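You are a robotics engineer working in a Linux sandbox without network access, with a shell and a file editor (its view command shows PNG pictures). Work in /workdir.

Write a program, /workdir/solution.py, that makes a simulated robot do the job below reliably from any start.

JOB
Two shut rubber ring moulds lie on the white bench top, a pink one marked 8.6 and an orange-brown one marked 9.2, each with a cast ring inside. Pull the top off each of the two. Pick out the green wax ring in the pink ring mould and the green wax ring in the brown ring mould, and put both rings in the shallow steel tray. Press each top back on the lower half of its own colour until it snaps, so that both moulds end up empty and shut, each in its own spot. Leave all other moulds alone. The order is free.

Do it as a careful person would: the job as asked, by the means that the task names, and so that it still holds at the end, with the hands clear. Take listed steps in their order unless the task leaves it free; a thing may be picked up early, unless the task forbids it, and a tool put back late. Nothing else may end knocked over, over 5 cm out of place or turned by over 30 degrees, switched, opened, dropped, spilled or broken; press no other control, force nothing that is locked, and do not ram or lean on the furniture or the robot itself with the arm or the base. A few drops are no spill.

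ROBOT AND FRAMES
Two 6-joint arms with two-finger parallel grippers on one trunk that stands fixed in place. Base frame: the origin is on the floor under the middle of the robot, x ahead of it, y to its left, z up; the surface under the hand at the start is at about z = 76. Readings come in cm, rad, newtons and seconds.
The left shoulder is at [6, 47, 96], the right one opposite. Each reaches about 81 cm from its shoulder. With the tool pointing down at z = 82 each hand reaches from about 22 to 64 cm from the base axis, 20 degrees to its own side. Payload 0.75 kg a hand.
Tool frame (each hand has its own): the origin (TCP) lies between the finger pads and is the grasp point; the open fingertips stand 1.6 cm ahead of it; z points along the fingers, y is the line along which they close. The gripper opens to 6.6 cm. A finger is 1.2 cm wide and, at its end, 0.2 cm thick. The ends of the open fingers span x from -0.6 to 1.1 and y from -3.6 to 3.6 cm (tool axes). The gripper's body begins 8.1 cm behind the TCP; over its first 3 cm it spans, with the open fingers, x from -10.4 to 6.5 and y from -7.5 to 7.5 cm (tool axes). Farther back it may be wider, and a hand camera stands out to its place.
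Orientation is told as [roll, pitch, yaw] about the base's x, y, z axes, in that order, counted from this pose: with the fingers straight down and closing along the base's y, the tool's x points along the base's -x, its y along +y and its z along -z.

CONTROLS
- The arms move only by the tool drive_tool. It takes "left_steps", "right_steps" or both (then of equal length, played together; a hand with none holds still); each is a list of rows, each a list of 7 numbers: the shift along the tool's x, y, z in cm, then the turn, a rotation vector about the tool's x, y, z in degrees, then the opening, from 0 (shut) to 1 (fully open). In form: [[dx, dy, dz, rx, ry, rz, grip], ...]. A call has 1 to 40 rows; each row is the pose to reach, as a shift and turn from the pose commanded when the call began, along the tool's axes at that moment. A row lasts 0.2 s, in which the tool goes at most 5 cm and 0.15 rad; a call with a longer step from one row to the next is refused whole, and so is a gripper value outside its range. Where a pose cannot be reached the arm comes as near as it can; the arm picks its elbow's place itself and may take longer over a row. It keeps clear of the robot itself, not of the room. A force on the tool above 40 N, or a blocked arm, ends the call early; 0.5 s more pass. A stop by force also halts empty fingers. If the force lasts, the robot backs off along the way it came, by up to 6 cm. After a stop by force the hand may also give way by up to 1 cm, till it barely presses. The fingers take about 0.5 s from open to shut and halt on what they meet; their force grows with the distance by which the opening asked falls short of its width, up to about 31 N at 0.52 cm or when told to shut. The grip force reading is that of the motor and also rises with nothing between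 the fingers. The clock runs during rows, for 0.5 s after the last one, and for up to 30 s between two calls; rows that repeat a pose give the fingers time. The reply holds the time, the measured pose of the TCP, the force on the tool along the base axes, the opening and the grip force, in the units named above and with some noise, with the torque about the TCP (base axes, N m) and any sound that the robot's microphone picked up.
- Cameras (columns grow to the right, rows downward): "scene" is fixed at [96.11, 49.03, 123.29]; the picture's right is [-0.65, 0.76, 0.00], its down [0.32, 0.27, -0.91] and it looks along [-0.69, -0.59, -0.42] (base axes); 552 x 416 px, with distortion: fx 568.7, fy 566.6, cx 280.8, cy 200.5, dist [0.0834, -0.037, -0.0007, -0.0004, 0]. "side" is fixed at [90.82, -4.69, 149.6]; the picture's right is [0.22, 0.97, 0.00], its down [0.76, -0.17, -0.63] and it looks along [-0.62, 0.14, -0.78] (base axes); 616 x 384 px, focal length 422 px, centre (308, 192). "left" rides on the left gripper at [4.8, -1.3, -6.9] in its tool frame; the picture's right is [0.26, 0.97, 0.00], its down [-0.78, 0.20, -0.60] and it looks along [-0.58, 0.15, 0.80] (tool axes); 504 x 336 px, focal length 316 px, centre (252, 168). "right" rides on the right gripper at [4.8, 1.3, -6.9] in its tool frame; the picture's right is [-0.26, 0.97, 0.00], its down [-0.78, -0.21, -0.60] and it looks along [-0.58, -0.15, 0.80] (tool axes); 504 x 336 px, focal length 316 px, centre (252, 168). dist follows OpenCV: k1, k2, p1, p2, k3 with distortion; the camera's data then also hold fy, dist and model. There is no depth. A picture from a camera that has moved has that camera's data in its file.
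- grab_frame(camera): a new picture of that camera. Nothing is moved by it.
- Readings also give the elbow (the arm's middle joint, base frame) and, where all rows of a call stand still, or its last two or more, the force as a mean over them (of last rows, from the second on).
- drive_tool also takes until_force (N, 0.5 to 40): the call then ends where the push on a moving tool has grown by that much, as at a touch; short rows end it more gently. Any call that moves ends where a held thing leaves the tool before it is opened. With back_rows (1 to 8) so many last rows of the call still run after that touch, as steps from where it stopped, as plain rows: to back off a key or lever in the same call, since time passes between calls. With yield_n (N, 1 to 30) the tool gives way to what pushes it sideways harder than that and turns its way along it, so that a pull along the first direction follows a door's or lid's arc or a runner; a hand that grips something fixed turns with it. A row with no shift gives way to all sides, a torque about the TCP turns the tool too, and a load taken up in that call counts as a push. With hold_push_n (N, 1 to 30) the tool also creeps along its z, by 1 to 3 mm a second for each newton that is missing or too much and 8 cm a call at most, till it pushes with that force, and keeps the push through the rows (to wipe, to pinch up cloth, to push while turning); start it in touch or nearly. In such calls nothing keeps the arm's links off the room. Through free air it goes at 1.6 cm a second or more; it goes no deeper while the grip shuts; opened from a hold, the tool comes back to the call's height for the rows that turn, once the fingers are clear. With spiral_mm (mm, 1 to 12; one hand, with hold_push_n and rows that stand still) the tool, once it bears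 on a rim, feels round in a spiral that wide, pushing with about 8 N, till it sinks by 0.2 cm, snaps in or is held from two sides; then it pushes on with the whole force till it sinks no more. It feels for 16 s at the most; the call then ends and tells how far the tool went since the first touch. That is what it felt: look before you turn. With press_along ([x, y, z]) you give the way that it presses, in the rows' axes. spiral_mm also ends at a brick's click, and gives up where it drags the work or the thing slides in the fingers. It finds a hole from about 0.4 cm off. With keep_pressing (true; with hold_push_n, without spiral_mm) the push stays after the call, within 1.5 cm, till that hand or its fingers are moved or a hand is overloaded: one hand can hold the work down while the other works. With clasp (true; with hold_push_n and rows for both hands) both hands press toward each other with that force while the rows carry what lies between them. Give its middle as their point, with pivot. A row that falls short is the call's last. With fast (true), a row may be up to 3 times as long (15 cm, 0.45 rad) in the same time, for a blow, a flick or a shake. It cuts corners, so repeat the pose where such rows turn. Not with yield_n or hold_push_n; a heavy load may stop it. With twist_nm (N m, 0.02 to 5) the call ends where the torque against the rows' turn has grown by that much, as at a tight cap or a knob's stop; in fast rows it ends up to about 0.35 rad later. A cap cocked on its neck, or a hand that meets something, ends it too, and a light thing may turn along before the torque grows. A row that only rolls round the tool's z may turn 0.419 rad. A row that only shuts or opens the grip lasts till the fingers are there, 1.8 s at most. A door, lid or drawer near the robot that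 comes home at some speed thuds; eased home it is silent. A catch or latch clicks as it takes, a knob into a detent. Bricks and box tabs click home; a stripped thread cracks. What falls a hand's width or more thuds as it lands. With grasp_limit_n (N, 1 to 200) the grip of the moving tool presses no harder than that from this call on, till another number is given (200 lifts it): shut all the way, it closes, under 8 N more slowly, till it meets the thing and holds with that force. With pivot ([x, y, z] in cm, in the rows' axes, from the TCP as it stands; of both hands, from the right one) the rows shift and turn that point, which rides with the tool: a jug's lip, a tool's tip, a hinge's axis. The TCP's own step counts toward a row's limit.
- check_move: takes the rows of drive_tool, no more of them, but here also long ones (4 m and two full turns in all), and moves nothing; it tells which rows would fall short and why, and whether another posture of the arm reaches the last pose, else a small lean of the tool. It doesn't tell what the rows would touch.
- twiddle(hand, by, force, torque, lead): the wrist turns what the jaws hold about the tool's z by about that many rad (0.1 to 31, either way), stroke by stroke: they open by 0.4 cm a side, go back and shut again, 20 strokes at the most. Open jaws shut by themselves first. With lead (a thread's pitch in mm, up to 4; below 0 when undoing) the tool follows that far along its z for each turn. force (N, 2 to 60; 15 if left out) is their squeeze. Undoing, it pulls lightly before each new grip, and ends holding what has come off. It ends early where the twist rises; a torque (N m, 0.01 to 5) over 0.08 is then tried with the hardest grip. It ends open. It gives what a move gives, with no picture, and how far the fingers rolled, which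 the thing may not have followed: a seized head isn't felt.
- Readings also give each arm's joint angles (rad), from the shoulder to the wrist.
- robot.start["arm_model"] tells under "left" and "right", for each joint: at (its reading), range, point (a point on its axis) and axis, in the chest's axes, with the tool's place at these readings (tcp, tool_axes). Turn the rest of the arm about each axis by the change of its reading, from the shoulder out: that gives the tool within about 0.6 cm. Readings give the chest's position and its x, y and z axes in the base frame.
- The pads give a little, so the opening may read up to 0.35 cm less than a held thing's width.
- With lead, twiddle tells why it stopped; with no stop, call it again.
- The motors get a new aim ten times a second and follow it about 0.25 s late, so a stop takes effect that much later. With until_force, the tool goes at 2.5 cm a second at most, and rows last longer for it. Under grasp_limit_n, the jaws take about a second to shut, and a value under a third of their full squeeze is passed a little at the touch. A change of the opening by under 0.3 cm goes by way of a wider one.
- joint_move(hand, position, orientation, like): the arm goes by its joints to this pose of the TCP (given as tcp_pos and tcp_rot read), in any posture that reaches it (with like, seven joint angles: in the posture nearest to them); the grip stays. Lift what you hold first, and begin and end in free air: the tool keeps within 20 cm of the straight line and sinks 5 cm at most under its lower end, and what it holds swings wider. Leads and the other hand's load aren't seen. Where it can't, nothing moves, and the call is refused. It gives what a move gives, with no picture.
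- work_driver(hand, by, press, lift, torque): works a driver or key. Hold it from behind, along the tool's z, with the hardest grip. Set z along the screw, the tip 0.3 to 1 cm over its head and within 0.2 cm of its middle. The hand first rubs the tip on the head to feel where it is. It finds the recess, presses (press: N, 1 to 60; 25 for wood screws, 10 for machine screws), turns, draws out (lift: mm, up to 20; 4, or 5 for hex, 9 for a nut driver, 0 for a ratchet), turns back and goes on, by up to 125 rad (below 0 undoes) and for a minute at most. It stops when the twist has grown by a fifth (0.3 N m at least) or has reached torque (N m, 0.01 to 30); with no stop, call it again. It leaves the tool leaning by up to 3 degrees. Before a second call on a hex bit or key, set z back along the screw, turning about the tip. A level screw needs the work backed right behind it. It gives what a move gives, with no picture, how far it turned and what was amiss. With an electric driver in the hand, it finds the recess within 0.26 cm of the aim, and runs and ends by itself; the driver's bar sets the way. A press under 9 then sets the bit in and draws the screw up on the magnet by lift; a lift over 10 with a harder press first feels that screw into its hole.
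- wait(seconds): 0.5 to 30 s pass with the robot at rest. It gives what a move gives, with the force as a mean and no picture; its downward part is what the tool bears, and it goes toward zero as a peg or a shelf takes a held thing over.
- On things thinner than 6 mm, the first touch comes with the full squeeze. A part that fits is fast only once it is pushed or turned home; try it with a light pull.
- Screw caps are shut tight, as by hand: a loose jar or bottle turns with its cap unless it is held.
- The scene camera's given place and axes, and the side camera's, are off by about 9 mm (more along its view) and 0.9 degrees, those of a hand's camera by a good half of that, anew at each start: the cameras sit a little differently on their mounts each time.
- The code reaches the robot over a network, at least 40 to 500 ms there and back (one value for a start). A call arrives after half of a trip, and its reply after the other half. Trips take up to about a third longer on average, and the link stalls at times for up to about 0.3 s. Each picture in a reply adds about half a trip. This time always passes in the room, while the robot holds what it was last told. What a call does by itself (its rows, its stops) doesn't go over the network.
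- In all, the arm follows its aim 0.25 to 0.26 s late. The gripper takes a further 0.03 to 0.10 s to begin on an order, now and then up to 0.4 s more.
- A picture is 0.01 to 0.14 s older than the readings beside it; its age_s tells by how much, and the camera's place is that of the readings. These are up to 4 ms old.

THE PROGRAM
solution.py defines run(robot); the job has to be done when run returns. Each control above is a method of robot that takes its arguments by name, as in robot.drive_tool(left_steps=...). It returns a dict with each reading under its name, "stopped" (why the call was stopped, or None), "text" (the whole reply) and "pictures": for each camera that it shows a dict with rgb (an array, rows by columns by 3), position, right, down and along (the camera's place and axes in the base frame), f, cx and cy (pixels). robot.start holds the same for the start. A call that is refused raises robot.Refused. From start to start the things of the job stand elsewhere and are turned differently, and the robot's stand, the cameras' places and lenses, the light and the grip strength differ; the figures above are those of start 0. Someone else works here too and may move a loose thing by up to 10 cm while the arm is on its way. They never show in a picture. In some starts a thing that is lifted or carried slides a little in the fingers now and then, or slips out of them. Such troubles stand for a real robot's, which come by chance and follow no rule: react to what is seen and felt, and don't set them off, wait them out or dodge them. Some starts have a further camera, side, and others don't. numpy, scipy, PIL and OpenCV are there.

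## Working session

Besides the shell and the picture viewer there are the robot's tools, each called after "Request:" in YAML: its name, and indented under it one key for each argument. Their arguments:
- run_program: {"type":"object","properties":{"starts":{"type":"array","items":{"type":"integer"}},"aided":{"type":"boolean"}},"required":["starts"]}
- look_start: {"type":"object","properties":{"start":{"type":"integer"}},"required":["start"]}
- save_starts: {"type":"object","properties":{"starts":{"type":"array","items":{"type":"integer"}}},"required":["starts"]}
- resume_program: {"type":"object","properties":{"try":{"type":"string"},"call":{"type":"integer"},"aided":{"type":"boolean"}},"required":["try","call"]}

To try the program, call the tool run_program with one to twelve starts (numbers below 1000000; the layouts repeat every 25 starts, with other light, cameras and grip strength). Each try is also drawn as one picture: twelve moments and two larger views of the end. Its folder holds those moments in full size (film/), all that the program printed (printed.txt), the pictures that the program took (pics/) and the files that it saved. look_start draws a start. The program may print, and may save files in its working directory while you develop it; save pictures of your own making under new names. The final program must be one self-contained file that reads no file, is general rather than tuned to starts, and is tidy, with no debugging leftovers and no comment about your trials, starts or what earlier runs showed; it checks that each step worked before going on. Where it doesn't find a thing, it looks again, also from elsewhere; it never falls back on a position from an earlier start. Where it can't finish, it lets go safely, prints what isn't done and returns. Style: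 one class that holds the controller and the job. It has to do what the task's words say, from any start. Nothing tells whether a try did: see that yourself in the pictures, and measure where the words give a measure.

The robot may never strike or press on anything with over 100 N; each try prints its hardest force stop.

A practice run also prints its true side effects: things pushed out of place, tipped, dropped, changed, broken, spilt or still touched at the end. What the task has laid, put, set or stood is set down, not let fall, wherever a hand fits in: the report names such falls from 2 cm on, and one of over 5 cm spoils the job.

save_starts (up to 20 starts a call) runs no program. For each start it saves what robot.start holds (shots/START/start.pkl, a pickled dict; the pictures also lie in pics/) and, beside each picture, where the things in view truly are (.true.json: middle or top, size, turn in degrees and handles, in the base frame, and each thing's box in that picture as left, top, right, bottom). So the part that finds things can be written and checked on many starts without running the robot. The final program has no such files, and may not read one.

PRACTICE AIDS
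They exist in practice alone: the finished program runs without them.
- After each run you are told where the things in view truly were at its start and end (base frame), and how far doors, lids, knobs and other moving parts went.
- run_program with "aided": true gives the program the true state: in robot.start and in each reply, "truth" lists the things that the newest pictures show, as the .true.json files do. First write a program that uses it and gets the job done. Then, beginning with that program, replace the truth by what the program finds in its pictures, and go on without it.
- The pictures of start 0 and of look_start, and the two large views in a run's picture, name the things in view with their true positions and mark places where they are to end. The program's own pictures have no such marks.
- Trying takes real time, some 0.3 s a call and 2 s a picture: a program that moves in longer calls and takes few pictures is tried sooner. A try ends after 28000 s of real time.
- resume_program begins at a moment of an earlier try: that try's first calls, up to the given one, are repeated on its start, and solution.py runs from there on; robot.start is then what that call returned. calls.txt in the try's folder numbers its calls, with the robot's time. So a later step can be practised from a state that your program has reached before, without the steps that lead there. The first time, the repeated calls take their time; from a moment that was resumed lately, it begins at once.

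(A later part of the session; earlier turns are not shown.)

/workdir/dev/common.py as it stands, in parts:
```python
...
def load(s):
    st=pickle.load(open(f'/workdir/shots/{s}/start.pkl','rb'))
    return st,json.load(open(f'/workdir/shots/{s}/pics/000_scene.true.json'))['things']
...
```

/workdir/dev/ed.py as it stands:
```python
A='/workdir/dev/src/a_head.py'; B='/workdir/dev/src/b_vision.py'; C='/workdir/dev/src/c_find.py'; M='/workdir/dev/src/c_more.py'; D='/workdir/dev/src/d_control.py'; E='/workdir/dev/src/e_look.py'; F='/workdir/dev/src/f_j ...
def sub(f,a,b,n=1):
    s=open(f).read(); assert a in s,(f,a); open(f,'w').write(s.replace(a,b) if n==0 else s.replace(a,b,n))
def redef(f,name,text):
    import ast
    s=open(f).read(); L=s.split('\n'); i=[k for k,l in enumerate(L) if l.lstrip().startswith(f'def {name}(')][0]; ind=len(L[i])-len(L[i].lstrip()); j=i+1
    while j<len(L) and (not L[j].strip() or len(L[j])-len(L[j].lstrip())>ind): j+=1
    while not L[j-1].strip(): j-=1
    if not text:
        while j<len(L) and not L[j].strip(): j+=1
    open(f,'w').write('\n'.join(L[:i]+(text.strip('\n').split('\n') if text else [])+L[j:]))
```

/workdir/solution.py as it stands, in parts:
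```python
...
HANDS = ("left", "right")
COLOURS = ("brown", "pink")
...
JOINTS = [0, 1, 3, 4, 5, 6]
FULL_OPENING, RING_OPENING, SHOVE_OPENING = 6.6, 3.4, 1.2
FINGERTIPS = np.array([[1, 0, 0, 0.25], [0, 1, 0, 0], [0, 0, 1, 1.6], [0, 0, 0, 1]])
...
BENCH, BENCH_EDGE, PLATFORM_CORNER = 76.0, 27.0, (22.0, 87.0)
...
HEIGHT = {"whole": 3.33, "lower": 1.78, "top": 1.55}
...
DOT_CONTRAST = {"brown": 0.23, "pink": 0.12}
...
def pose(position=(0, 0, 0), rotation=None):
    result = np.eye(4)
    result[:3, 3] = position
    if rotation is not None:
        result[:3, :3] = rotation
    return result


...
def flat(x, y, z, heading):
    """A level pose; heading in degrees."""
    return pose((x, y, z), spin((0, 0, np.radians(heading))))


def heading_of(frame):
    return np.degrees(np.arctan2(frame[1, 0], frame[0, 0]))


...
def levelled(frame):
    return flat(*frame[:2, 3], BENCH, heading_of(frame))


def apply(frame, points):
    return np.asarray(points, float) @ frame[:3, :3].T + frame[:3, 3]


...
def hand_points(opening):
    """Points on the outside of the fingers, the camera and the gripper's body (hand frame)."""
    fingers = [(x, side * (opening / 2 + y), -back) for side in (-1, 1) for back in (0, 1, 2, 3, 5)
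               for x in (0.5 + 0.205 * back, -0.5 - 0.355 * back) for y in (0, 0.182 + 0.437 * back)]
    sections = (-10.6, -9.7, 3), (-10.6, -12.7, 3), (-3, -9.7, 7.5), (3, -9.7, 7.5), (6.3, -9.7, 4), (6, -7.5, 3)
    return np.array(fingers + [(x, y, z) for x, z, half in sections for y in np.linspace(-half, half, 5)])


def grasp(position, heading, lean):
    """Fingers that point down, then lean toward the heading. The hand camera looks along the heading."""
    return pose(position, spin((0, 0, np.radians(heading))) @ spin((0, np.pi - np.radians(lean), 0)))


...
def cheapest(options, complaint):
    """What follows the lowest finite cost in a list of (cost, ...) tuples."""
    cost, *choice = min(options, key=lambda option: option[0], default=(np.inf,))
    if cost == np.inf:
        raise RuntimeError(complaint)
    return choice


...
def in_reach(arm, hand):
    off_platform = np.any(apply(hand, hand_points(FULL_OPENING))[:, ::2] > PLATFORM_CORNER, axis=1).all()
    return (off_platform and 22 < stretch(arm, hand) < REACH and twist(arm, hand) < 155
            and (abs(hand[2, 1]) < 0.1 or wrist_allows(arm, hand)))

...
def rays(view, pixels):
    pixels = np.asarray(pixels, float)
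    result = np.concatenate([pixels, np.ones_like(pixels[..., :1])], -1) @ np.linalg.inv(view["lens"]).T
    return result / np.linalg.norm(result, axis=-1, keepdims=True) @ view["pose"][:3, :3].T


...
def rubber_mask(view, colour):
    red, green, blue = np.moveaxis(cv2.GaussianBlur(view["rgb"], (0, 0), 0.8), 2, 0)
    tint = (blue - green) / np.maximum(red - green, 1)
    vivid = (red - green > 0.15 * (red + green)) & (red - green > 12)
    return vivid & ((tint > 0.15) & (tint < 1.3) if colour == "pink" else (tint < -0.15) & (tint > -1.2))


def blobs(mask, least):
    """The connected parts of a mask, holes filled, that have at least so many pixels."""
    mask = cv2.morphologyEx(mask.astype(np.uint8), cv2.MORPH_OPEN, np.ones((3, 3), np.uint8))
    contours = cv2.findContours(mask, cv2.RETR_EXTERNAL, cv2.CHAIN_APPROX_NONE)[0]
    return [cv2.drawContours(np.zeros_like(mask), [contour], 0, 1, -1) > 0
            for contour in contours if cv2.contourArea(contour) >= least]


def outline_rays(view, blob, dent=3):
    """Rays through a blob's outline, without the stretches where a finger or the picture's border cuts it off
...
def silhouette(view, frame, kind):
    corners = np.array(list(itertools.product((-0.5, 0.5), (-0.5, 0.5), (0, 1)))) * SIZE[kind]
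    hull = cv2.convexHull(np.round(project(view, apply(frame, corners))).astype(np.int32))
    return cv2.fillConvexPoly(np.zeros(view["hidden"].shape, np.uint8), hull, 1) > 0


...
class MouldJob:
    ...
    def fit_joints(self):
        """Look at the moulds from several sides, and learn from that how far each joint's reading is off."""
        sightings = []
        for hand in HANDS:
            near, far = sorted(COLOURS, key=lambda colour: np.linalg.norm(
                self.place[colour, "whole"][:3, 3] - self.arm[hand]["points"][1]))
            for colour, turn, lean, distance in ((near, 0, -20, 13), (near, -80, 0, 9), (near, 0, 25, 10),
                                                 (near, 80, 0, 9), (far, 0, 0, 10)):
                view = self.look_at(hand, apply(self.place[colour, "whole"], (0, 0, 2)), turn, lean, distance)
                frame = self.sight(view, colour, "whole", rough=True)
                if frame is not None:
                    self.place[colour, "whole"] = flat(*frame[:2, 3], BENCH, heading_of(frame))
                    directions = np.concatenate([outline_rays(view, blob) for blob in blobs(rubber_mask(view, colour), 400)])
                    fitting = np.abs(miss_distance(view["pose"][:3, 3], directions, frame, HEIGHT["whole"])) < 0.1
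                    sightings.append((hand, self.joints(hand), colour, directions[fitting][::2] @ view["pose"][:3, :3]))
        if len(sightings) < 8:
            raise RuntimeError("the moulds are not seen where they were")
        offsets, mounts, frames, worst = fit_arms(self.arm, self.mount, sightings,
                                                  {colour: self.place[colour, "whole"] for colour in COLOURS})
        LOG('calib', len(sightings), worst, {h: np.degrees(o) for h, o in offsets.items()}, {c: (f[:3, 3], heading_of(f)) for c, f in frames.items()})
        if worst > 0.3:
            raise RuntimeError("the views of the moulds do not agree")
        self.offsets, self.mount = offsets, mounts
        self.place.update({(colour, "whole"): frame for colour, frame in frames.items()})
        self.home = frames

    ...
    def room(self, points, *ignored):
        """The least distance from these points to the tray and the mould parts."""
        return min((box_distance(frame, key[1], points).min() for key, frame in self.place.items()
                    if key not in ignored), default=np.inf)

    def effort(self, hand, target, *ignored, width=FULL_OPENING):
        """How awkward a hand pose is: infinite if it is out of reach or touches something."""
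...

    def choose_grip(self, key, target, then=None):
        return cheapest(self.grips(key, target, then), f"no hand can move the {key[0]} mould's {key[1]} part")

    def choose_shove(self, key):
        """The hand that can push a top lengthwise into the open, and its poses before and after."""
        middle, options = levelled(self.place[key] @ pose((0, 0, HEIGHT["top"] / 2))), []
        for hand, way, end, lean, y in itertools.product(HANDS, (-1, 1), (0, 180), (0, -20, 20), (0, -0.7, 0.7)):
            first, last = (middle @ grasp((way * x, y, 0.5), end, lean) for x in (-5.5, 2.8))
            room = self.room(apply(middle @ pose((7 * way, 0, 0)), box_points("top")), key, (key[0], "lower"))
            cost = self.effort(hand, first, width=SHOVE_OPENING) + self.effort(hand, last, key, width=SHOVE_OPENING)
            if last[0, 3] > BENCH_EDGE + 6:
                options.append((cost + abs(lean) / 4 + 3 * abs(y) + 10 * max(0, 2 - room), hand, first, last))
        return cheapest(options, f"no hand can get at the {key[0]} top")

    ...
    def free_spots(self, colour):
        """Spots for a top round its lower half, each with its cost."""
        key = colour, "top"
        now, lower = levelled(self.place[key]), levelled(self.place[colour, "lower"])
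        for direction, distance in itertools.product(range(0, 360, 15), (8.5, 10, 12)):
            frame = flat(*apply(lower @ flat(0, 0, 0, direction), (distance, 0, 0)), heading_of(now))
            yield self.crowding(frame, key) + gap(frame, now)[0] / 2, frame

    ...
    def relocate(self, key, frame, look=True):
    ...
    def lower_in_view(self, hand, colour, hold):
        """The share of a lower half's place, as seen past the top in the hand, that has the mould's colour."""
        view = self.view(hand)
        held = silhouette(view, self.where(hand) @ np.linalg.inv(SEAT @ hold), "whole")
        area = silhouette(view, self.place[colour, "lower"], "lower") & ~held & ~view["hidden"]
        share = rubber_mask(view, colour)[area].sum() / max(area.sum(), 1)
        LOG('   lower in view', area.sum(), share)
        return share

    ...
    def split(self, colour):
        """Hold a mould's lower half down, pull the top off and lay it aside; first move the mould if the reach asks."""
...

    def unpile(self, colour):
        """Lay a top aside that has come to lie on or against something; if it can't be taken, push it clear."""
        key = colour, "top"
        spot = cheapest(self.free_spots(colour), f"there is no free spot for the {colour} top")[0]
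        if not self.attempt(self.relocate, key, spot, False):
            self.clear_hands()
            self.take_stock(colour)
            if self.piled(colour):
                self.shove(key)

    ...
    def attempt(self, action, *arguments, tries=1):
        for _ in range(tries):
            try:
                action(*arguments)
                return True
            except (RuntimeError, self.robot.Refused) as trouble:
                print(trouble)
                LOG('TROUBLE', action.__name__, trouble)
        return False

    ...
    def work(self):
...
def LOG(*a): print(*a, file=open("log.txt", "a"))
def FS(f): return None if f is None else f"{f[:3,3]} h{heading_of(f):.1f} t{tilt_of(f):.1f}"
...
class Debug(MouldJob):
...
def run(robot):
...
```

```bash
cd /workdir; cat > /tmp/t.py <<'E'
import sys; sys.path.insert(0,'/workdir')
from solution import *
import glob
for ck, col in (('runs/027_start7/c9.pkl','pink'),('runs/023_start0/c116.pkl','brown'),('runs/023_start0/c504.pkl','pink')):
    j = Debug.__new__(Debug); j.__dict__.update(pickle.load(open(ck,'rb')))
    key=(col,'top')
    middle = levelled(j.place[key] @ pose((0, 0, HEIGHT["top"] / 2)))
    print(ck, FS(middle), FS(np.linalg.inv(j.place[col,'lower'])@middle))
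    for hand, way, end, lean, y in itertools.product(['left'], (-1, 1), (0,), (0, -20), (-0.7, 0.7)):
        first, last = (middle @ grasp((way * x, y, 0.5), end, lean) for x in (-5.5, 2.8))
        print(hand, way, end, lean, y, j.effort(hand, first, width=SHOVE_OPENING), j.effort(hand, last, key, width=SHOVE_OPENING), in_reach(j.arm[hand], first), in_reach(j.arm[hand], last), j.room(apply(last, hand_points(1.2)), key), last[:3,3])
E
python3 /tmp/t.py
```

```text
runs/027_start7/c9.pkl [38.29 16.26 76.  ] h44.4 t0.0 [ 0.58  2.93 -0.06] h-0.8 t0.0
left -1 0 0 -0.7 0.8397884884921378 inf True True 0.0 [36.78 13.8  76.5 ]
left -1 0 0 0.7 0.0 inf True True 0.0 [35.8 14.8 76.5]
left -1 0 -20 -0.7 0.0 inf True True 0.0 [36.78 13.8  76.5 ]
left -1 0 -20 0.7 0.0 inf True True 0.0 [35.8 14.8 76.5]
left 1 0 0 -0.7 3.541440080342852 inf True True 0.0 [40.78 17.72 76.5 ]
left 1 0 0 0.7 3.541440080342852 inf True True 0.0 [39.8  18.72 76.5 ]
left 1 0 -20 -0.7 inf inf True True 0.0 [40.78 17.72 76.5 ]
left 1 0 -20 0.7 inf inf True True 0.0 [39.8  18.72 76.5 ]
runs/023_start0/c116.pkl [36.72  1.7  76.  ] h89.5 t0.0 [ 1.54  3.57 -0.07] h-1.8 t0.0
left -1 0 0 -0.7 2.7428945983818647 inf True True 0.0 [37.4  -1.11 76.5 ]
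left -1 0 0 0.7 2.826373846236053 inf True True 0.6375677575154497 [36.  -1.1 76.5]
left -1 0 -20 -0.7 2.350875735521621 inf True True 0.0 [37.4  -1.11 76.5 ]
left -1 0 -20 0.7 2.4366985000417647 9.213550386786471 True True 0.206854941851058 [36.  -1.1 76.5]
left 1 0 0 -0.7 inf 9.25161737966578 False True 0.2017057390221293 [37.45  4.49 76.5 ]
left 1 0 0 0.7 inf 6.433559734819104 False True 0.5642167299310438 [36.05  4.5  76.5 ]
left 1 0 -20 -0.7 inf 6.899284581676062 True True 0.4506798427792269 [37.45  4.49 76.5 ]
left 1 0 -20 0.7 inf 4.173356203537446 True True 0.8020867596853474 [36.05  4.5  76.5 ]
runs/023_start0/c504.pkl [39.18 17.42 76.  ] h32.7 t0.0 [ 1.07  3.73 -0.06] h1.8 t0.0
left -1 0 0 -0.7 0.0 inf True True 0.0 [37.2  15.32 76.5 ]
left -1 0 0 0.7 0.0 2.9582922309124804 True True 0.63021347113594 [36.44 16.49 76.5 ]
left -1 0 -20 -0.7 0.0 inf True True 0.0 [37.2  15.32 76.5 ]
left -1 0 -20 0.7 0.0 5.609157323260787 True True 0.2988553345924017 [36.44 16.49 76.5 ]
left 1 0 0 -0.7 6.857262319781341 inf True True 0.0 [41.91 18.34 76.5 ]
left 1 0 0 0.7 3.592468712081029 1.9886426688429308 True True 0.7514196663946336 [41.16 19.52 76.5 ]
left 1 0 -20 -0.7 inf inf True True 0.06551353365315293 [41.91 18.34 76.5 ]
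left 1 0 -20 0.7 inf 1.3231088837737985 True True 0.8346113895282752 [41.16 19.52 76.5 ]
```

```bash
cd /workdir/dev; cat > /tmp/e3.py <<'E'
from ed import *
redef(F, 'choose_shove', ''); redef(F, 'shove', ''); redef(F, 'choose_grip', '')
sub(A, 'FULL_OPENING, RING_OPENING, SHOVE_OPENING = 6.6, 3.4, 1.2', 'FULL_OPENING, RING_OPENING = 6.6, 3.4')
redef(F, 'grips', '''    def choose_grip(self, key, target, then=None):
        """The hand and its pose on a part that best take it to a target and, if possible, on to another."""
        options = []
        leans, places = (-26, -10, 10, 25), (0.2, -1.6, 1.6, -2.7, 2.7)
        for hand, end, lean, along in itertools.product(HANDS, (0, 180), leans, places):
            hold = flat(0, 0, 0, end) @ grasp((along, 0, 0.72), 0, lean)
            effort = max(self.effort(hand, frame @ hold, key) for frame in (self.place[key], target))
            if then is not None and self.effort(hand, then @ hold, key) == np.inf:
                effort += 8
            options.append((effort + (lean + 26) / 5 + 3 * abs(along), hand, hold))
        return cheapest(options, f"no hand can move the {key[0]} mould's {key[1]} part")
''')
redef(F, 'unpile', '''    def unpile(self, colour):
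        """Lay a top aside that has come to lie on or against something."""
        spot = cheapest(self.free_spots(colour), f"there is no free spot for the {colour} top")[0]
        self.relocate((colour, "top"), spot, look=False)
''')
sub(F, 'except (RuntimeError, self.robot.Refused)', 'except (RuntimeError, ValueError, self.robot.Refused)')
sub(F, '''        share = rubber_mask(view, colour)[area].sum() / max(area.sum(), 1)
        LOG('   lower in view', area.sum(), share)
        return share''', '''        LOG('   lower in view', area.sum(), rubber_mask(view, colour)[area].sum() / max(area.sum(), 1))
        return rubber_mask(view, colour)[area].sum() / max(area.sum(), 1)''')
E
PYTHONPATH=. python3 /tmp/e3.py
cat > final.py <<'E'
import glob, re
text = ''
for f in sorted(glob.glob('/workdir/dev/src/*.py')):
    s = ''.join(l for l in open(f) if not l.lstrip().startswith('LOG(')).strip('\n')
    text += ('' if not text else '\n\n' if s.startswith('    ') else '\n\n\n') + s
text += '\n\n\ndef run(robot):\n    MouldJob(robot).work()\n'
open('/workdir/solution.py', 'w').write(text)
for n, l in enumerate(text.split('\n'), 1):
    if len(l) > 120: print(n, l)
E
python3 final.py; cd ..; python3 -m pyflakes solution.py; python3 -c "import solution"; wc solution.py
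```

```text
482     return rays(view, np.unravel_index(yellow.argmax(), yellow.shape)[::-1]) if yellow.max() > DOT_CONTRAST[colour] else None
500             spill = sum((silhouette(view, frame, kind) & ~mask & ~view["hidden"]).sum() for view, mask in zip(views, masks))
513     starts = [flat(*spot[:2], BENCH, heading_of(guess) + turn) for spot in rest if in_zone(spot) for turn in (0, 60, -60)]
817                     directions = np.concatenate([outline_rays(view, blob) for blob in blobs(rubber_mask(view, colour), 400)])
900         for (rank, turn, distance), spot in itertools.product(((0, 0, 10), (1, 0, 14), (0, 50, 16), (0, -50, 16)), spots):
924         """How bad a spot is for a mould part: it should be on the bench's near, bare strip and clear of other things."""
980         options = [(cost + self.effort(hand, frame @ hold, (colour, "top")), frame) for cost, frame in self.free_spots(colour)
 1350  8116 69631 solution.py
python3.13: No module named pyflakes
```

```bash
cd /workdir/dev; cat > /tmp/e4.py <<'E'
from ed import *
sub(C, '''    return rays(view, np.unravel_index(yellow.argmax(), yellow.shape)[::-1]) if yellow.max() > DOT_CONTRAST[colour] else None''',
'''    pixel = np.unravel_index(yellow.argmax(), yellow.shape)[::-1]
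    return rays(view, pixel) if yellow.max() > DOT_CONTRAST[colour] else None''')
sub(C, '''            spill = sum((silhouette(view, frame, kind) & ~mask & ~view["hidden"]).sum() for view, mask in zip(views, masks))''',
'''            spill = sum((silhouette(view, frame, kind) & ~mask & ~view["hidden"]).sum()
                        for view, mask in zip(views, masks))''')
sub(C, '''    starts = [flat(*spot[:2], BENCH, heading_of(guess) + turn) for spot in rest if in_zone(spot) for turn in (0, 60, -60)]''',
'''    starts = [flat(*spot[:2], BENCH, heading_of(guess) + turn)
              for spot in rest if in_zone(spot) for turn in (0, 60, -60)]''')
sub(E, '''                    directions = np.concatenate([outline_rays(view, blob) for blob in blobs(rubber_mask(view, colour), 400)])''',
'''                    directions = np.concatenate([outline_rays(view, blob)
                                                 for blob in blobs(rubber_mask(view, colour), 400)])''')
sub(E, '''        for (rank, turn, distance), spot in itertools.product(((0, 0, 10), (1, 0, 14), (0, 50, 16), (0, -50, 16)), spots):''',
'''        sides = (0, 0, 10), (1, 0, 14), (0, 50, 16), (0, -50, 16)
        for (rank, turn, distance), spot in itertools.product(sides, spots):''')
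sub(E, '''            near, far = sorted(COLOURS''', '''            closer, farther = sorted(COLOURS''')
sub(E, '''((near, 0, -20, 13), (near, -80, 0, 9), (near, 0, 25, 10),
                                                 (near, 80, 0, 9), (far, 0, 0, 10)):''', '''((closer, 0, -20, 13), (closer, -80, 0, 9), (closer, 0, 25, 10),
                                                 (closer, 80, 0, 9), (farther, 0, 0, 10)):''')
sub(F, '''"""How bad a spot is for a mould part: it should be on the bench's near, bare strip and clear of other things."""''',
'''"""How bad a spot is for a mould part, which should lie on the bench's near side, clear of other things."""''')
sub(F, '''        options = [(cost + self.effort(hand, frame @ hold, (colour, "top")), frame) for cost, frame in self.free_spots(colour)
                   if away is None or (frame - lower)[:3, 3] @ away > 2]''',
'''        options = [(cost + self.effort(hand, frame @ hold, (colour, "top")), frame)
                   for cost, frame in self.free_spots(colour) if away is None or (frame - lower)[:3, 3] @ away > 2]''')
E
PYTHONPATH=. python3 /tmp/e4.py; python3 final.py; cd ..; python3 - <<'E'
import ast, re, builtins
s = open('solution.py').read(); t = ast.parse(s)
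names = [n.name for n in ast.walk(t) if isinstance(n, ast.FunctionDef)] + [x.id for n in t.body if isinstance(n, ast.Assign) for x in ast.walk(n.targets[0]) if isinstance(x, ast.Name)] + [a.asname or a.name for n in t.body if isinstance(n,(ast.Import, ast.ImportFrom)) for a in n.names]
print('unused', [n for n in names if len(re.findall(r'\b'+n+r'\b', s)) < 2])
import solution
print('missing attrs', {a for a in re.findall(r'self\.(\w+)', s) if not hasattr(solution.MouldJob, a)})
import symtable
def walk(tb):
    for sy in tb.get_symbols():
        if sy.is_global() and sy.is_referenced() and not hasattr(solution, sy.get_name()) and not hasattr(builtins, sy.get_name()): print('undefined', sy.get_name())
    for c in tb.get_children(): walk(c)
walk(symtable.symtable(s, 's', 'exec'))
E
cp solution.py dev/solution_v1.py
```

```text
unused ['run', '__init__']
missing attrs {'reply', 'command', 'place', 'picks', 'fast', 'arm', 'mount', 'heard', 'robot', 'ring', 'offsets', 'ring_state', 'width', 'home'}
undefined kind
undefined height
```

Request:
run_program:
  starts: [7002,7108,7214,7317,7421,7503,7610,7719,7823,7906]

```text
start 7002: the program ran to its end; ended at 368 s after 234 calls; force stops 0; side effects: none; picture: runs/028_start7002/film.png
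truly, at the start (base frame, cm): ring mould middle [40.0, 14.0, 77.0], turned -90.0 degrees; steel ring tray top [53.5, 4.0, 76.3], turned -92.0 degrees; ring mould middle [40.0, 0.0, 77.0], turned 0.0 degrees; power switch middle [49.5, 47.2, 96.4], turned to 90.0 degrees (shut 0.0, open 90.0); emergency stop middle [50.5, 46.3, 105.7], slid to 0.0 (shut 0.0, open 0.7); mould top middle [40.0, 14.0, 78.5], turned -90.0 degrees; talc tin lid middle [54.5, 20.0, 77.8], turned -90.0 degrees; talc tin middle [54.5, 20.0, 77.1], turned -90.0 degrees; mould top middle [40.0, 0.0, 78.5], turned 0.0 degrees; scrap wax tub middle [70.0, 21.0, 78.7], turned -95.0 degrees; steel ring tray middle [53.5, 4.0, 76.8], turned -92.0 degrees; wax offcut middle [72.3, 23.3, 76.7], turned 80.0 degrees; wax offcut middle [65.2, 9.7, 76.4], turned -50.0 degrees; bench scale tare button middle [53.4, -22.5, 77.9], slid to -0.0 (shut 0.0, open 0.2)
truly, at the end (base frame, cm): ring mould middle [39.9, 14.1, 77.0], turned -90.0 degrees; wax ring middle [53.8, 6.8, 76.7], turned -100.0 degrees; steel ring tray top [53.5, 4.0, 76.3], turned -92.0 degrees; ring mould middle [40.2, -0.2, 77.0], turned -1.0 degrees; wax ring middle [54.0, 2.3, 76.7], turned -44.0 degrees; rubber stamp middle [54.0, -34.0, 79.6], turned -84.0 degrees; mould top middle [39.9, 14.1, 78.5], turned -89.0 degrees; bench scale tare button middle [53.4, -22.5, 77.9], slid to -0.0 (shut 0.0, open 0.2); talc tin lid middle [54.5, 20.0, 77.8], turned -90.0 degrees; talc tin middle [54.5, 20.0, 77.1], turned -90.0 degrees; ink pad middle [57.0, -48.0, 76.8], turned -90.0 degrees; top unit drawer middle [47.7, -32.0, 61.2], slid to -0.0 (shut 0.0, open 37.0); bench scale middle [62.0, -17.0, 76.9], turned -90.0 degrees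; mould top middle [40.2, -0.2, 78.5], turned 0.0 degrees; batch card middle [69.0, -36.0, 76.0], its own corners [[64.4, -29.7, 76.0], [65.1, -42.7, 76.0], [73.6, -42.3, 76.0], [72.9, -29.3, 76.0]], 100% lying open; talc pouch middle [32.4, 70.4, 77.8]
truly, parts that move: power switch turns from 0 (shut) to 90 (open) degrees: 90 at the start, 90 to 90 on the way, 90 at the end; emergency stop slides from 0 (shut) to 7 (open) mm: 0 at the start, 0 to 0 on the way, 0 at the end; bench scale tare button slides from 0 (shut) to 2 (open) mm: -0 at the start, -0 to -0 on the way, -0 at the end; top unit drawer slides from 0 (shut) to 370 (open) mm: -0 at the start, -0 to -0 on the way, -0 at the end

start 7108: the program ran to its end; ended at 380 s after 237 calls; force stops 0; side effects: none; picture: runs/028_start7108/film.png
truly, at the start (base frame, cm): ring mould middle [40.0, 14.0, 77.0], turned -90.0 degrees; steel ring tray top [52.8, 2.1, 76.3], turned -177.0 degrees; ring mould middle [40.0, 0.0, 77.0], turned 0.0 degrees; mould top middle [40.0, 0.0, 78.5], turned 0.0 degrees; emergency stop middle [50.5, 46.3, 105.7], slid to 0.0 (shut 0.0, open 0.7); mould top middle [40.0, 14.0, 78.5], turned -90.0 degrees; bench scale tare button middle [53.4, -22.5, 77.9], slid to -0.0 (shut 0.0, open 0.2); steel ring tray middle [52.8, 2.1, 76.8], turned -177.0 degrees; talc tin lid middle [54.5, 20.0, 77.8], turned -90.0 degrees; talc tin middle [54.5, 20.0, 77.1], turned -90.0 degrees; bench scale middle [62.0, -17.0, 76.9], turned -90.0 degrees; rubber stamp middle [54.0, -34.0, 79.6], turned -84.0 degrees; wax offcut middle [65.2, 9.7, 76.4], turned -50.0 degrees; wax offcut middle [68.1, 22.9, 76.7], turned -80.0 degrees; ring size mandrel middle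 [72.0, 2.0, 83.7], turned -90.0 degrees
truly, at the end (base frame, cm): ring mould middle [40.0, 14.0, 77.0], turned -89.0 degrees; wax ring middle [56.8, 1.3, 76.7], turned -131.0 degrees; steel ring tray top [52.8, 2.1, 76.3], turned -177.0 degrees; ring mould middle [40.0, -0.1, 77.0], turned 0.0 degrees; wax ring middle [49.0, 2.9, 76.7], turned 44.0 degrees; rubber stamp middle [54.0, -34.0, 79.6], turned -84.0 degrees; mould top middle [40.0, 14.0, 78.5], turned -90.0 degrees; bench scale tare button middle [53.4, -22.5, 77.9], slid to -0.0 (shut 0.0, open 0.2); talc tin lid middle [54.5, 20.0, 77.8], turned -90.0 degrees; talc tin middle [54.5, 20.0, 77.1], turned -90.0 degrees; ink pad middle [57.0, -48.0, 76.8], turned -90.0 degrees; bench scale middle [62.0, -17.0, 76.9], turned -90.0 degrees; mould top middle [40.0, -0.1, 78.5], turned 0.0 degrees; batch card middle [69.0, -36.0, 76.0], its own corners [[64.4, -29.7, 76.0], [65.1, -42.7, 76.0], [73.6, -42.3, 76.0], [72.9, -29.3, 76.0]], 100% lying open; talc pouch middle [32.4, 70.4, 77.8]; wax offcut middle [68.1, 22.9, 76.7], turned -80.0 degrees
truly, parts that move: emergency stop slides from 0 (shut) to 7 (open) mm: 0 at the start, 0 to 0 on the way, 0 at the end; bench scale tare button slides from 0 (shut) to 2 (open) mm: -0 at the start, -0 to -0 on the way, -0 at the end

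start 7214: the program ran to its end; ended at 393 s after 251 calls; force stops 0; side effects: none; picture: runs/028_start7214/film.png
truly, at the start (base frame, cm): ring mould middle [45.0, 9.0, 77.0], turned -90.0 degrees; steel ring tray top [55.8, -0.8, 76.3], turned 90.0 degrees; ring mould middle [45.0, -5.0, 77.0], turned 0.0 degrees; mould top middle [45.0, 9.0, 78.5], turned -90.0 degrees; mould top middle [45.0, -5.0, 78.5], turned 0.0 degrees
truly, at the end (base frame, cm): ring mould middle [45.0, 9.1, 77.0], turned -91.0 degrees; wax ring middle [55.7, 2.1, 76.7], turned -102.0 degrees; steel ring tray top [55.8, -0.8, 76.3], turned 90.0 degrees; ring mould middle [45.0, -4.9, 77.0], turned 0.0 degrees; wax ring middle [56.7, -2.8, 76.7], turned -48.0 degrees; rubber stamp middle [59.0, -39.0, 79.6], turned -84.0 degrees; bench scale tare button middle [58.4, -27.5, 77.9], slid to -0.0 (shut 0.0, open 0.2); mould top middle [45.0, 9.1, 78.5], turned -90.0 degrees; mould top middle [45.0, -4.9, 78.5], turned 0.0 degrees; talc tin lid middle [59.5, 15.0, 77.8], turned -90.0 degrees; talc pouch middle [37.4, 65.4, 77.8]; talc tin middle [59.5, 15.0, 77.1], turned -90.0 degrees; ink pad middle [62.0, -53.0, 76.8], turned -90.0 degrees; bench scale middle [67.0, -22.0, 76.9], turned -90.0 degrees; steel ring tray middle [55.8, -0.8, 76.8], turned 90.0 degrees; batch card middle [74.0, -41.0, 76.0], its own corners [[69.4, -34.7, 76.0], [70.1, -47.7, 76.0], [78.6, -47.3, 76.0], [77.9, -34.3, 76.0]], 100% lying open
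truly, parts that move: bench scale tare button slides from 0 (shut) to 2 (open) mm: -0 at the start, -0 to -0 on the way, -0 at the end; top unit drawer slides from 0 (shut) to 370 (open) mm: -0 at the start, -0 to -0 on the way, -0 at the end; power switch turns from 0 (shut) to 90 (open) degrees: 90 at the start, 90 to 90 on the way, 90 at the end

start 7317: the program ran to its end; ended at 355 s after 232 calls; force stops 0; side effects: none; picture: runs/028_start7317/film.png
truly, at the start (base frame, cm): ring mould middle [40.0, 14.0, 77.0], turned -90.0 degrees; steel ring tray top [53.9, 3.0, 76.3], turned -74.0 degrees; ring mould middle [40.0, 0.0, 77.0], turned 0.0 degrees; mould top middle [40.0, 14.0, 78.5], turned -90.0 degrees; mould top middle [40.0, 0.0, 78.5], turned 0.0 degrees; talc tin lid middle [54.5, 20.0, 77.8], turned -90.0 degrees; talc tin middle [54.5, 20.0, 77.1], turned -90.0 degrees; steel ring tray middle [53.9, 3.0, 76.8], turned -74.0 degrees; bench scale tare button middle [53.4, -22.5, 77.9], slid to -0.0 (shut 0.0, open 0.2); wax offcut middle [65.2, 9.7, 76.4], turned -50.0 degrees; wax offcut middle [68.1, 22.9, 76.7], turned -80.0 degrees; scrap wax tub middle [70.0, 21.0, 78.7], turned -95.0 degrees; wax offcut middle [70.2, 18.9, 76.7], turned -120.0 degrees
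truly, at the end (base frame, cm): ring mould middle [40.0, 14.0, 77.0], turned -90.0 degrees; wax ring middle [53.0, 5.6, 76.7], turned -160.0 degrees; steel ring tray top [53.9, 3.0, 76.3], turned -74.0 degrees; ring mould middle [39.9, -0.1, 77.0], turned 0.0 degrees; wax ring middle [54.8, 0.3, 76.7], turned -76.0 degrees; power switch middle [49.5, 47.2, 96.4], turned to 90.0 degrees (shut 0.0, open 90.0); emergency stop middle [50.5, 46.3, 105.7], slid to 0.0 (shut 0.0, open 0.7); rubber stamp middle [54.0, -34.0, 79.6], turned -84.0 degrees; mould top middle [40.0, 14.0, 78.5], turned -90.0 degrees; bench scale tare button middle [53.4, -22.5, 77.9], slid to -0.0 (shut 0.0, open 0.2); talc tin lid middle [54.5, 20.0, 77.8], turned -90.0 degrees; talc tin middle [54.5, 20.0, 77.1], turned -90.0 degrees; ink pad middle [57.0, -48.0, 76.8], turned -90.0 degrees; bench scale middle [62.0, -17.0, 76.9], turned -90.0 degrees; mould top middle [39.9, -0.1, 78.5], turned 0.0 degrees; batch card middle [69.0, -36.0, 76.0], its own corners [[64.4, -29.7, 76.0], [65.1, -42.7, 76.0], [73.6, -42.3, 76.0], [72.9, -29.3, 76.0]], 100% lying open
truly, parts that move: bench scale tare button slides from 0 (shut) to 2 (open) mm: -0 at the start, -0 to -0 on the way, -0 at the end; emergency stop slides from 0 (shut) to 7 (open) mm: 0 at the start, 0 to 0 on the way, 0 at the end; power switch turns from 0 (shut) to 90 (open) degrees: 90 at the start, 90 to 90 on the way, 90 at the end

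start 7421: the program ran to its end; ended at 353 s after 235 calls; force stops 0; side effects: none; picture: runs/028_start7421/film.png
truly, at the start (base frame, cm): ring mould middle [40.0, 9.0, 77.0], turned -90.0 degrees; steel ring tray top [50.9, -1.2, 76.3], turned 91.0 degrees; ring mould middle [40.0, -5.0, 77.0], turned 0.0 degrees; mould top middle [40.0, -5.0, 78.5], turned 0.0 degrees; mould top middle [40.0, 9.0, 78.5], turned -90.0 degrees; talc tin lid middle [54.5, 15.0, 77.8], turned -90.0 degrees; talc tin middle [54.5, 15.0, 77.1], turned -90.0 degrees; steel ring tray middle [50.9, -1.2, 76.8], turned 91.0 degrees; bench scale tare button middle [53.4, -27.5, 77.9], slid to -0.0 (shut 0.0, open 0.2); bench scale middle [62.0, -22.0, 76.9], turned -90.0 degrees; wax offcut middle [65.2, 4.7, 76.4], turned -50.0 degrees; scrap wax tub middle [70.0, 16.0, 78.7], turned -95.0 degrees; rubber stamp middle [54.0, -39.0, 79.6], turned -84.0 degrees; wax offcut middle [72.3, 18.3, 76.7], turned 80.0 degrees; ring size mandrel middle [72.0, -3.0, 83.7], turned -90.0 degrees
truly, at the end (base frame, cm): ring mould middle [40.0, 9.0, 77.0], turned -90.0 degrees; wax ring middle [51.1, 1.7, 76.7], turned -165.0 degrees; steel ring tray top [50.9, -1.2, 76.3], turned 91.0 degrees; ring mould middle [40.0, -4.8, 77.0], turned 0.0 degrees; wax ring middle [51.4, -3.4, 76.7], turned -47.0 degrees; rubber stamp middle [54.0, -39.0, 79.6], turned -84.0 degrees; bench scale tare button middle [53.4, -27.5, 77.9], slid to -0.0 (shut 0.0, open 0.2); mould top middle [40.0, 9.0, 78.5], turned -90.0 degrees; talc tin lid middle [54.5, 15.0, 77.8], turned -90.0 degrees; talc tin middle [54.5, 15.0, 77.1], turned -90.0 degrees; ink pad middle [57.0, -53.0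, 76.8], turned -90.0 degrees; mould top middle [40.0, -4.8, 78.5], turned 0.0 degrees; bench scale middle [62.0, -22.0, 76.9], turned -90.0 degrees; talc pouch middle [32.4, 65.4, 77.8]; batch card middle [69.0, -41.0, 76.0], its own corners [[64.4, -34.7, 76.0], [65.1, -47.7, 76.0], [73.6, -47.3, 76.0], [72.9, -34.3, 76.0]], 100% lying open; steel ring tray middle [50.9, -1.2, 76.8], turned 91.0 degrees
truly, parts that move: bench scale tare button slides from 0 (shut) to 2 (open) mm: -0 at the start, -0 to -0 on the way, -0 at the end; power switch turns from 0 (shut) to 90 (open) degrees: 90 at the start, 90 to 90 on the way, 90 at the end

start 7503: the program ran to its end; ended at 436 s after 273 calls; force stops 0; side effects: none; picture: runs/028_start7503/film.png
truly, at the start (base frame, cm): ring mould middle [40.0, 14.0, 77.0], turned -90.0 degrees; steel ring tray top [54.9, 1.7, 76.3], turned -98.0 degrees; ring mould middle [40.0, 0.0, 77.0], turned 0.0 degrees; power switch middle [49.5, 47.2, 96.4], turned to 90.0 degrees (shut 0.0, open 90.0); emergency stop middle [50.5, 46.3, 105.7], slid to 0.0 (shut 0.0, open 0.7); mould top middle [40.0, 0.0, 78.5], turned 0.0 degrees; mould top middle [40.0, 14.0, 78.5], turned -90.0 degrees; talc tin lid middle [54.5, 20.0, 77.8], turned -90.0 degrees; talc tin middle [54.5, 20.0, 77.1], turned -90.0 degrees; steel ring tray middle [54.9, 1.7, 76.8], turned -98.0 degrees; bench scale tare button middle [53.4, -22.5, 77.9], slid to -0.0 (shut 0.0, open 0.2); scrap wax tub middle [70.0, 21.0, 78.7], turned -95.0 degrees; wax offcut middle [65.2, 9.7, 76.4], turned -50.0 degrees; wax offcut middle [72.3, 23.3, 76.7], turned 80.0 degrees; bench scale middle [62.0, -17.0, 76.9], turned -90.0 degrees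; rubber stamp middle [54.0, -34.0, 79.6], turned -84.0 degrees
truly, at the end (base frame, cm): ring mould middle [39.9, 14.1, 77.0], turned -90.0 degrees; wax ring middle [55.7, -2.6, 76.7], turned -134.0 degrees; steel ring tray top [54.9, 1.7, 76.3], turned -98.0 degrees; ring mould middle [40.0, -0.2, 77.0], turned -1.0 degrees; wax ring middle [54.2, 4.7, 76.7], turned 80.0 degrees; emergency stop middle [50.5, 46.3, 105.7], slid to 0.0 (shut 0.0, open 0.7); rubber stamp middle [54.0, -34.0, 79.6], turned -84.0 degrees; mould top middle [39.9, 14.1, 78.5], turned -90.0 degrees; bench scale tare button middle [53.4, -22.5, 77.9], slid to -0.0 (shut 0.0, open 0.2); talc tin lid middle [54.5, 20.0, 77.8], turned -90.0 degrees; talc tin middle [54.5, 20.0, 77.1], turned -90.0 degrees; ink pad middle [57.0, -48.0, 76.8], turned -90.0 degrees; bench scale middle [62.0, -17.0, 76.9], turned -90.0 degrees; mould top middle [40.0, -0.2, 78.5], turned 0.0 degrees; batch card middle [69.0, -36.0, 76.0], its own corners [[64.4, -29.7, 76.0], [65.1, -42.7, 76.0], [73.6, -42.3, 76.0], [72.9, -29.3, 76.0]], 100% lying open; talc pouch middle [32.4, 70.4, 77.8]
truly, parts that move: power switch turns from 0 (shut) to 90 (open) degrees: 90 at the start, 90 to 90 on the way, 90 at the end; emergency stop slides from 0 (shut) to 7 (open) mm: 0 at the start, 0 to 0 on the way, 0 at the end; bench scale tare button slides from 0 (shut) to 2 (open) mm: -0 at the start, -0 to -0 on the way, -0 at the end
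the pink top has not snapped on

start 7610: the program ran to its end; ended at 390 s after 235 calls; force stops 0; side effects: none; picture: runs/028_start7610/film.png
truly, at the start (base frame, cm): ring mould middle [40.0, 9.0, 77.0], turned -90.0 degrees; steel ring tray top [53.1, -5.8, 76.3], turned 2.0 degrees; ring mould middle [40.0, -5.0, 77.0], turned 0.0 degrees; mould top middle [40.0, -5.0, 78.5], turned 0.0 degrees; mould top middle [40.0, 9.0, 78.5], turned -90.0 degrees; steel ring tray middle [53.1, -5.8, 76.8], turned 2.0 degrees; power switch middle [49.5, 42.2, 96.4], turned to 90.0 degrees (shut 0.0, open 90.0); talc tin lid middle [54.5, 15.0, 77.8], turned -90.0 degrees; bench scale tare button middle [53.4, -27.5, 77.9], slid to -0.0 (shut 0.0, open 0.2); talc tin middle [54.5, 15.0, 77.1], turned -90.0 degrees; bench scale middle [62.0, -22.0, 76.9], turned -90.0 degrees; rubber stamp middle [54.0, -39.0, 79.6], turned -84.0 degrees; wax offcut middle [65.2, 4.7, 76.4], turned -50.0 degrees; ring size mandrel middle [72.0, -3.0, 83.7], turned -90.0 degrees
truly, at the end (base frame, cm): ring mould middle [40.1, 9.0, 77.0], turned -90.0 degrees; wax ring middle [57.4, -6.3, 76.7], turned -137.0 degrees; steel ring tray top [53.1, -5.8, 76.3], turned 2.0 degrees; ring mould middle [39.9, -5.0, 77.0], turned 0.0 degrees; wax ring middle [49.8, -5.4, 76.7], turned -77.0 degrees; emergency stop middle [50.5, 41.3, 105.7], slid to 0.0 (shut 0.0, open 0.7); rubber stamp middle [54.0, -39.0, 79.6], turned -84.0 degrees; bench scale tare button middle [53.4, -27.5, 77.9], slid to -0.0 (shut 0.0, open 0.2); mould top middle [40.1, 9.0, 78.5], turned -90.0 degrees; talc tin lid middle [54.5, 15.0, 77.8], turned -90.0 degrees; talc tin middle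 [54.5, 15.0, 77.1], turned -90.0 degrees; ink pad middle [57.0, -53.0, 76.8], turned -90.0 degrees; mould top middle [39.9, -5.0, 78.5], turned 0.0 degrees; bench scale middle [62.0, -22.0, 76.9], turned -90.0 degrees; steel ring tray middle [53.1, -5.8, 76.8], turned 2.0 degrees; batch card middle [69.0, -41.0, 76.0], its own corners [[64.4, -34.7, 76.0], [65.1, -47.7, 76.0], [73.6, -47.3, 76.0], [72.9, -34.3, 76.0]], 100% lying open
truly, parts that move: power switch turns from 0 (shut) to 90 (open) degrees: 90 at the start, 90 to 90 on the way, 90 at the end; bench scale tare button slides from 0 (shut) to 2 (open) mm: -0 at the start, -0 to -0 on the way, -0 at the end; emergency stop slides from 0 (shut) to 7 (open) mm: 0 at the start, 0 to 0 on the way, 0 at the end

start 7719: the program ran to its end; ended at 352 s after 234 calls; force stops 0; side effects: none; picture: runs/028_start7719/film.png
truly, at the start (base frame, cm): ring mould middle [40.0, 14.0, 77.0], turned -90.0 degrees; steel ring tray top [54.3, 4.0, 76.3], turned -92.0 degrees; ring mould middle [40.0, 0.0, 77.0], turned 0.0 degrees; mould top middle [40.0, 14.0, 78.5], turned -90.0 degrees; mould top middle [40.0, 0.0, 78.5], turned 0.0 degrees; talc tin lid middle [54.5, 20.0, 77.8], turned -90.0 degrees; emergency stop middle [50.5, 46.3, 105.7], slid to 0.0 (shut 0.0, open 0.7); talc tin middle [54.5, 20.0, 77.1], turned -90.0 degrees; power switch middle [49.5, 47.2, 96.4], turned to 90.0 degrees (shut 0.0, open 90.0); steel ring tray middle [54.3, 4.0, 76.8], turned -92.0 degrees; bench scale tare button middle [53.4, -22.5, 77.9], slid to -0.0 (shut 0.0, open 0.2); zero key middle [54.3, 51.3, 96.3], slid to -0.0 (shut 0.0, open 0.2); bench scale middle [62.0, -17.0, 76.9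], turned -90.0 degrees; wax offcut middle [65.2, 9.7, 76.4], turned -50.0 degrees
truly, at the end (base frame, cm): ring mould middle [40.0, 13.9, 77.0], turned -90.0 degrees; wax ring middle [54.2, 7.0, 76.7], turned -101.0 degrees; steel ring tray top [54.3, 4.0, 76.3], turned -92.0 degrees; ring mould middle [40.0, -0.2, 77.0], turned 0.0 degrees; wax ring middle [55.2, 2.1, 76.7], turned -46.0 degrees; rubber stamp middle [54.0, -34.0, 79.6], turned -84.0 degrees; mould top middle [40.0, 13.9, 78.5], turned -89.0 degrees; bench scale tare button middle [53.4, -22.5, 77.9], slid to -0.0 (shut 0.0, open 0.2); talc tin lid middle [54.5, 20.0, 77.8], turned -90.0 degrees; talc tin middle [54.5, 20.0, 77.1], turned -90.0 degrees; ink pad middle [57.0, -48.0, 76.8], turned -90.0 degrees; bench scale middle [62.0, -17.0, 76.9], turned -90.0 degrees; mould top middle [40.0, -0.2, 78.5], turned 0.0 degrees; batch card middle [69.0, -36.0, 76.0], its own corners [[64.4, -29.7, 76.0], [65.1, -42.7, 76.0], [73.6, -42.3, 76.0], [72.9, -29.3, 76.0]], 100% lying open; talc pouch middle [32.4, 70.4, 77.8]; wax offcut middle [68.1, 22.9, 76.7], turned -80.0 degrees
truly, parts that move: emergency stop slides from 0 (shut) to 7 (open) mm: 0 at the start, 0 to 0 on the way, 0 at the end; power switch turns from 0 (shut) to 90 (open) degrees: 90 at the start, 90 to 90 on the way, 90 at the end; bench scale tare button slides from 0 (shut) to 2 (open) mm: -0 at the start, -0 to -0 on the way, -0 at the end; zero key slides from 0 (shut) to 2 (open) mm: -0 at the start, -0 to -0 on the way, -0 at the end

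start 7823: the program ran to its end; ended at 368 s after 230 calls; force stops 0; side effects: none; picture: runs/028_start7823/film.png
truly, at the start (base frame, cm): ring mould middle [40.0, 14.0, 77.0], turned -90.0 degrees; steel ring tray top [55.1, 1.8, 76.3], turned 82.0 degrees; ring mould middle [40.0, 0.0, 77.0], turned 0.0 degrees; mould top middle [40.0, 0.0, 78.5], turned 0.0 degrees; power switch middle [49.5, 47.2, 96.4], turned to 90.0 degrees (shut 0.0, open 90.0); mould top middle [40.0, 14.0, 78.5], turned -90.0 degrees; talc tin lid middle [54.5, 20.0, 77.8], turned -90.0 degrees; talc tin middle [54.5, 20.0, 77.1], turned -90.0 degrees; steel ring tray middle [55.1, 1.8, 76.8], turned 82.0 degrees; bench scale tare button middle [53.4, -22.5, 77.9], slid to -0.0 (shut 0.0, open 0.2); bench scale middle [62.0, -17.0, 76.9], turned -90.0 degrees; rubber stamp middle [54.0, -34.0, 79.6], turned -84.0 degrees; wax offcut middle [68.1, 22.9, 76.7], turned -80.0 degrees; scrap wax tub middle [70.0, 21.0, 78.7], turned -95.0 degrees; wax offcut middle [65.2, 9.7, 76.4], turned -50.0 degrees; wax offcut middle [70.2, 18.9, 76.7], turned -120.0 degrees
truly, at the end (base frame, cm): ring mould middle [39.9, 14.0, 77.0], turned -90.0 degrees; wax ring middle [55.6, -2.0, 76.7], turned -133.0 degrees; steel ring tray top [55.1, 1.8, 76.3], turned 82.0 degrees; ring mould middle [40.0, 0.0, 77.0], turned 0.0 degrees; wax ring middle [54.6, 5.4, 76.7], turned 49.0 degrees; rubber stamp middle [54.0, -34.0, 79.6], turned -84.0 degrees; mould top middle [39.9, 14.0, 78.5], turned -89.0 degrees; bench scale tare button middle [53.4, -22.5, 77.9], slid to -0.0 (shut 0.0, open 0.2); talc tin lid middle [54.5, 20.0, 77.8], turned -90.0 degrees; talc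 tin middle [54.5, 20.0, 77.1], turned -90.0 degrees; ink pad middle [57.0, -48.0, 76.8], turned -90.0 degrees; bench scale middle [62.0, -17.0, 76.9], turned -90.0 degrees; mould top middle [40.0, 0.0, 78.5], turned 0.0 degrees; batch card middle [69.0, -36.0, 76.0], its own corners [[64.4, -29.7, 76.0], [65.1, -42.7, 76.0], [73.6, -42.3, 76.0], [72.9, -29.3, 76.0]], 100% lying open; talc pouch middle [32.4, 70.4, 77.8]; wax offcut middle [68.1, 22.9, 76.7], turned -80.0 degrees
truly, parts that move: power switch turns from 0 (shut) to 90 (open) degrees: 90 at the start, 90 to 90 on the way, 90 at the end; bench scale tare button slides from 0 (shut) to 2 (open) mm: -0 at the start, -0 to -0 on the way, -0 at the end

start 7906: the program ran to its end; ended at 441 s after 231 calls; force stops 0; side effects: none; picture: runs/028_start7906/film.png
truly, at the start (base frame, cm): ring mould middle [40.0, 9.0, 77.0], turned -90.0 degrees; steel ring tray top [52.6, -2.2, 76.3], turned 85.0 degrees; ring mould middle [40.0, -5.0, 77.0], turned 0.0 degrees; mould top middle [40.0, 9.0, 78.5], turned -90.0 degrees; mould top middle [40.0, -5.0, 78.5], turned 0.0 degrees; emergency stop middle [50.5, 41.3, 105.7], slid to 0.0 (shut 0.0, open 0.7); bench scale tare button middle [53.4, -27.5, 77.9], slid to -0.0 (shut 0.0, open 0.2); talc tin lid middle [54.5, 15.0, 77.8], turned -90.0 degrees; power switch middle [49.5, 42.2, 96.4], turned to 90.0 degrees (shut 0.0, open 90.0); talc tin middle [54.5, 15.0, 77.1], turned -90.0 degrees; steel ring tray middle [52.6, -2.2, 76.8], turned 85.0 degrees; rubber stamp middle [54.0, -39.0, 79.6], turned -84.0 degrees; bench scale middle [62.0, -22.0, 76.9], turned -90.0 degrees
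truly, at the end (base frame, cm): ring mould middle [40.1, 8.9, 77.0], turned -90.0 degrees; wax ring middle [54.0, -0.2, 76.7], turned -135.0 degrees; steel ring tray top [52.6, -2.2, 76.3], turned 85.0 degrees; ring mould middle [40.0, -4.8, 77.0], turned 0.0 degrees; wax ring middle [52.1, -4.9, 76.7], turned -18.0 degrees; emergency stop middle [50.5, 41.3, 105.7], slid to 0.0 (shut 0.0, open 0.7); rubber stamp middle [54.0, -39.0, 79.6], turned -84.0 degrees; bench scale tare button middle [53.4, -27.5, 77.9], slid to -0.0 (shut 0.0, open 0.2); mould top middle [40.1, 8.9, 78.5], turned -90.0 degrees; talc tin lid middle [54.5, 15.0, 77.8], turned -90.0 degrees; talc tin middle [54.5, 15.0, 77.1], turned -90.0 degrees; ink pad middle [57.0, -53.0, 76.8], turned -90.0 degrees; mould top middle [40.0, -4.8, 78.5], turned 0.0 degrees; bench scale middle [62.0, -22.0, 76.9], turned -90.0 degrees; talc pouch middle [32.4, 65.4, 77.8]; batch card middle [69.0, -41.0, 76.0], its own corners [[64.4, -34.7, 76.0], [65.1, -47.7, 76.0], [73.6, -47.3, 76.0], [72.9, -34.3, 76.0]], 100% lying open
truly, parts that move: emergency stop slides from 0 (shut) to 7 (open) mm: 0 at the start, 0 to 0 on the way, 0 at the end; bench scale tare button slides from 0 (shut) to 2 (open) mm: -0 at the start, -0 to -0 on the way, -0 at the end; power switch turns from 0 (shut) to 90 (open) degrees: 90 at the start, 90 to 90 on the way, 90 at the end; zero key slides from 0 (shut) to 2 (open) mm: -0 at the start, -0 to -0 on the way, -0 at the end; third program key slides from 0 (shut) to 2 (open) mm: -0 at the start, -0 to -0 on the way, -0 at the end
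```

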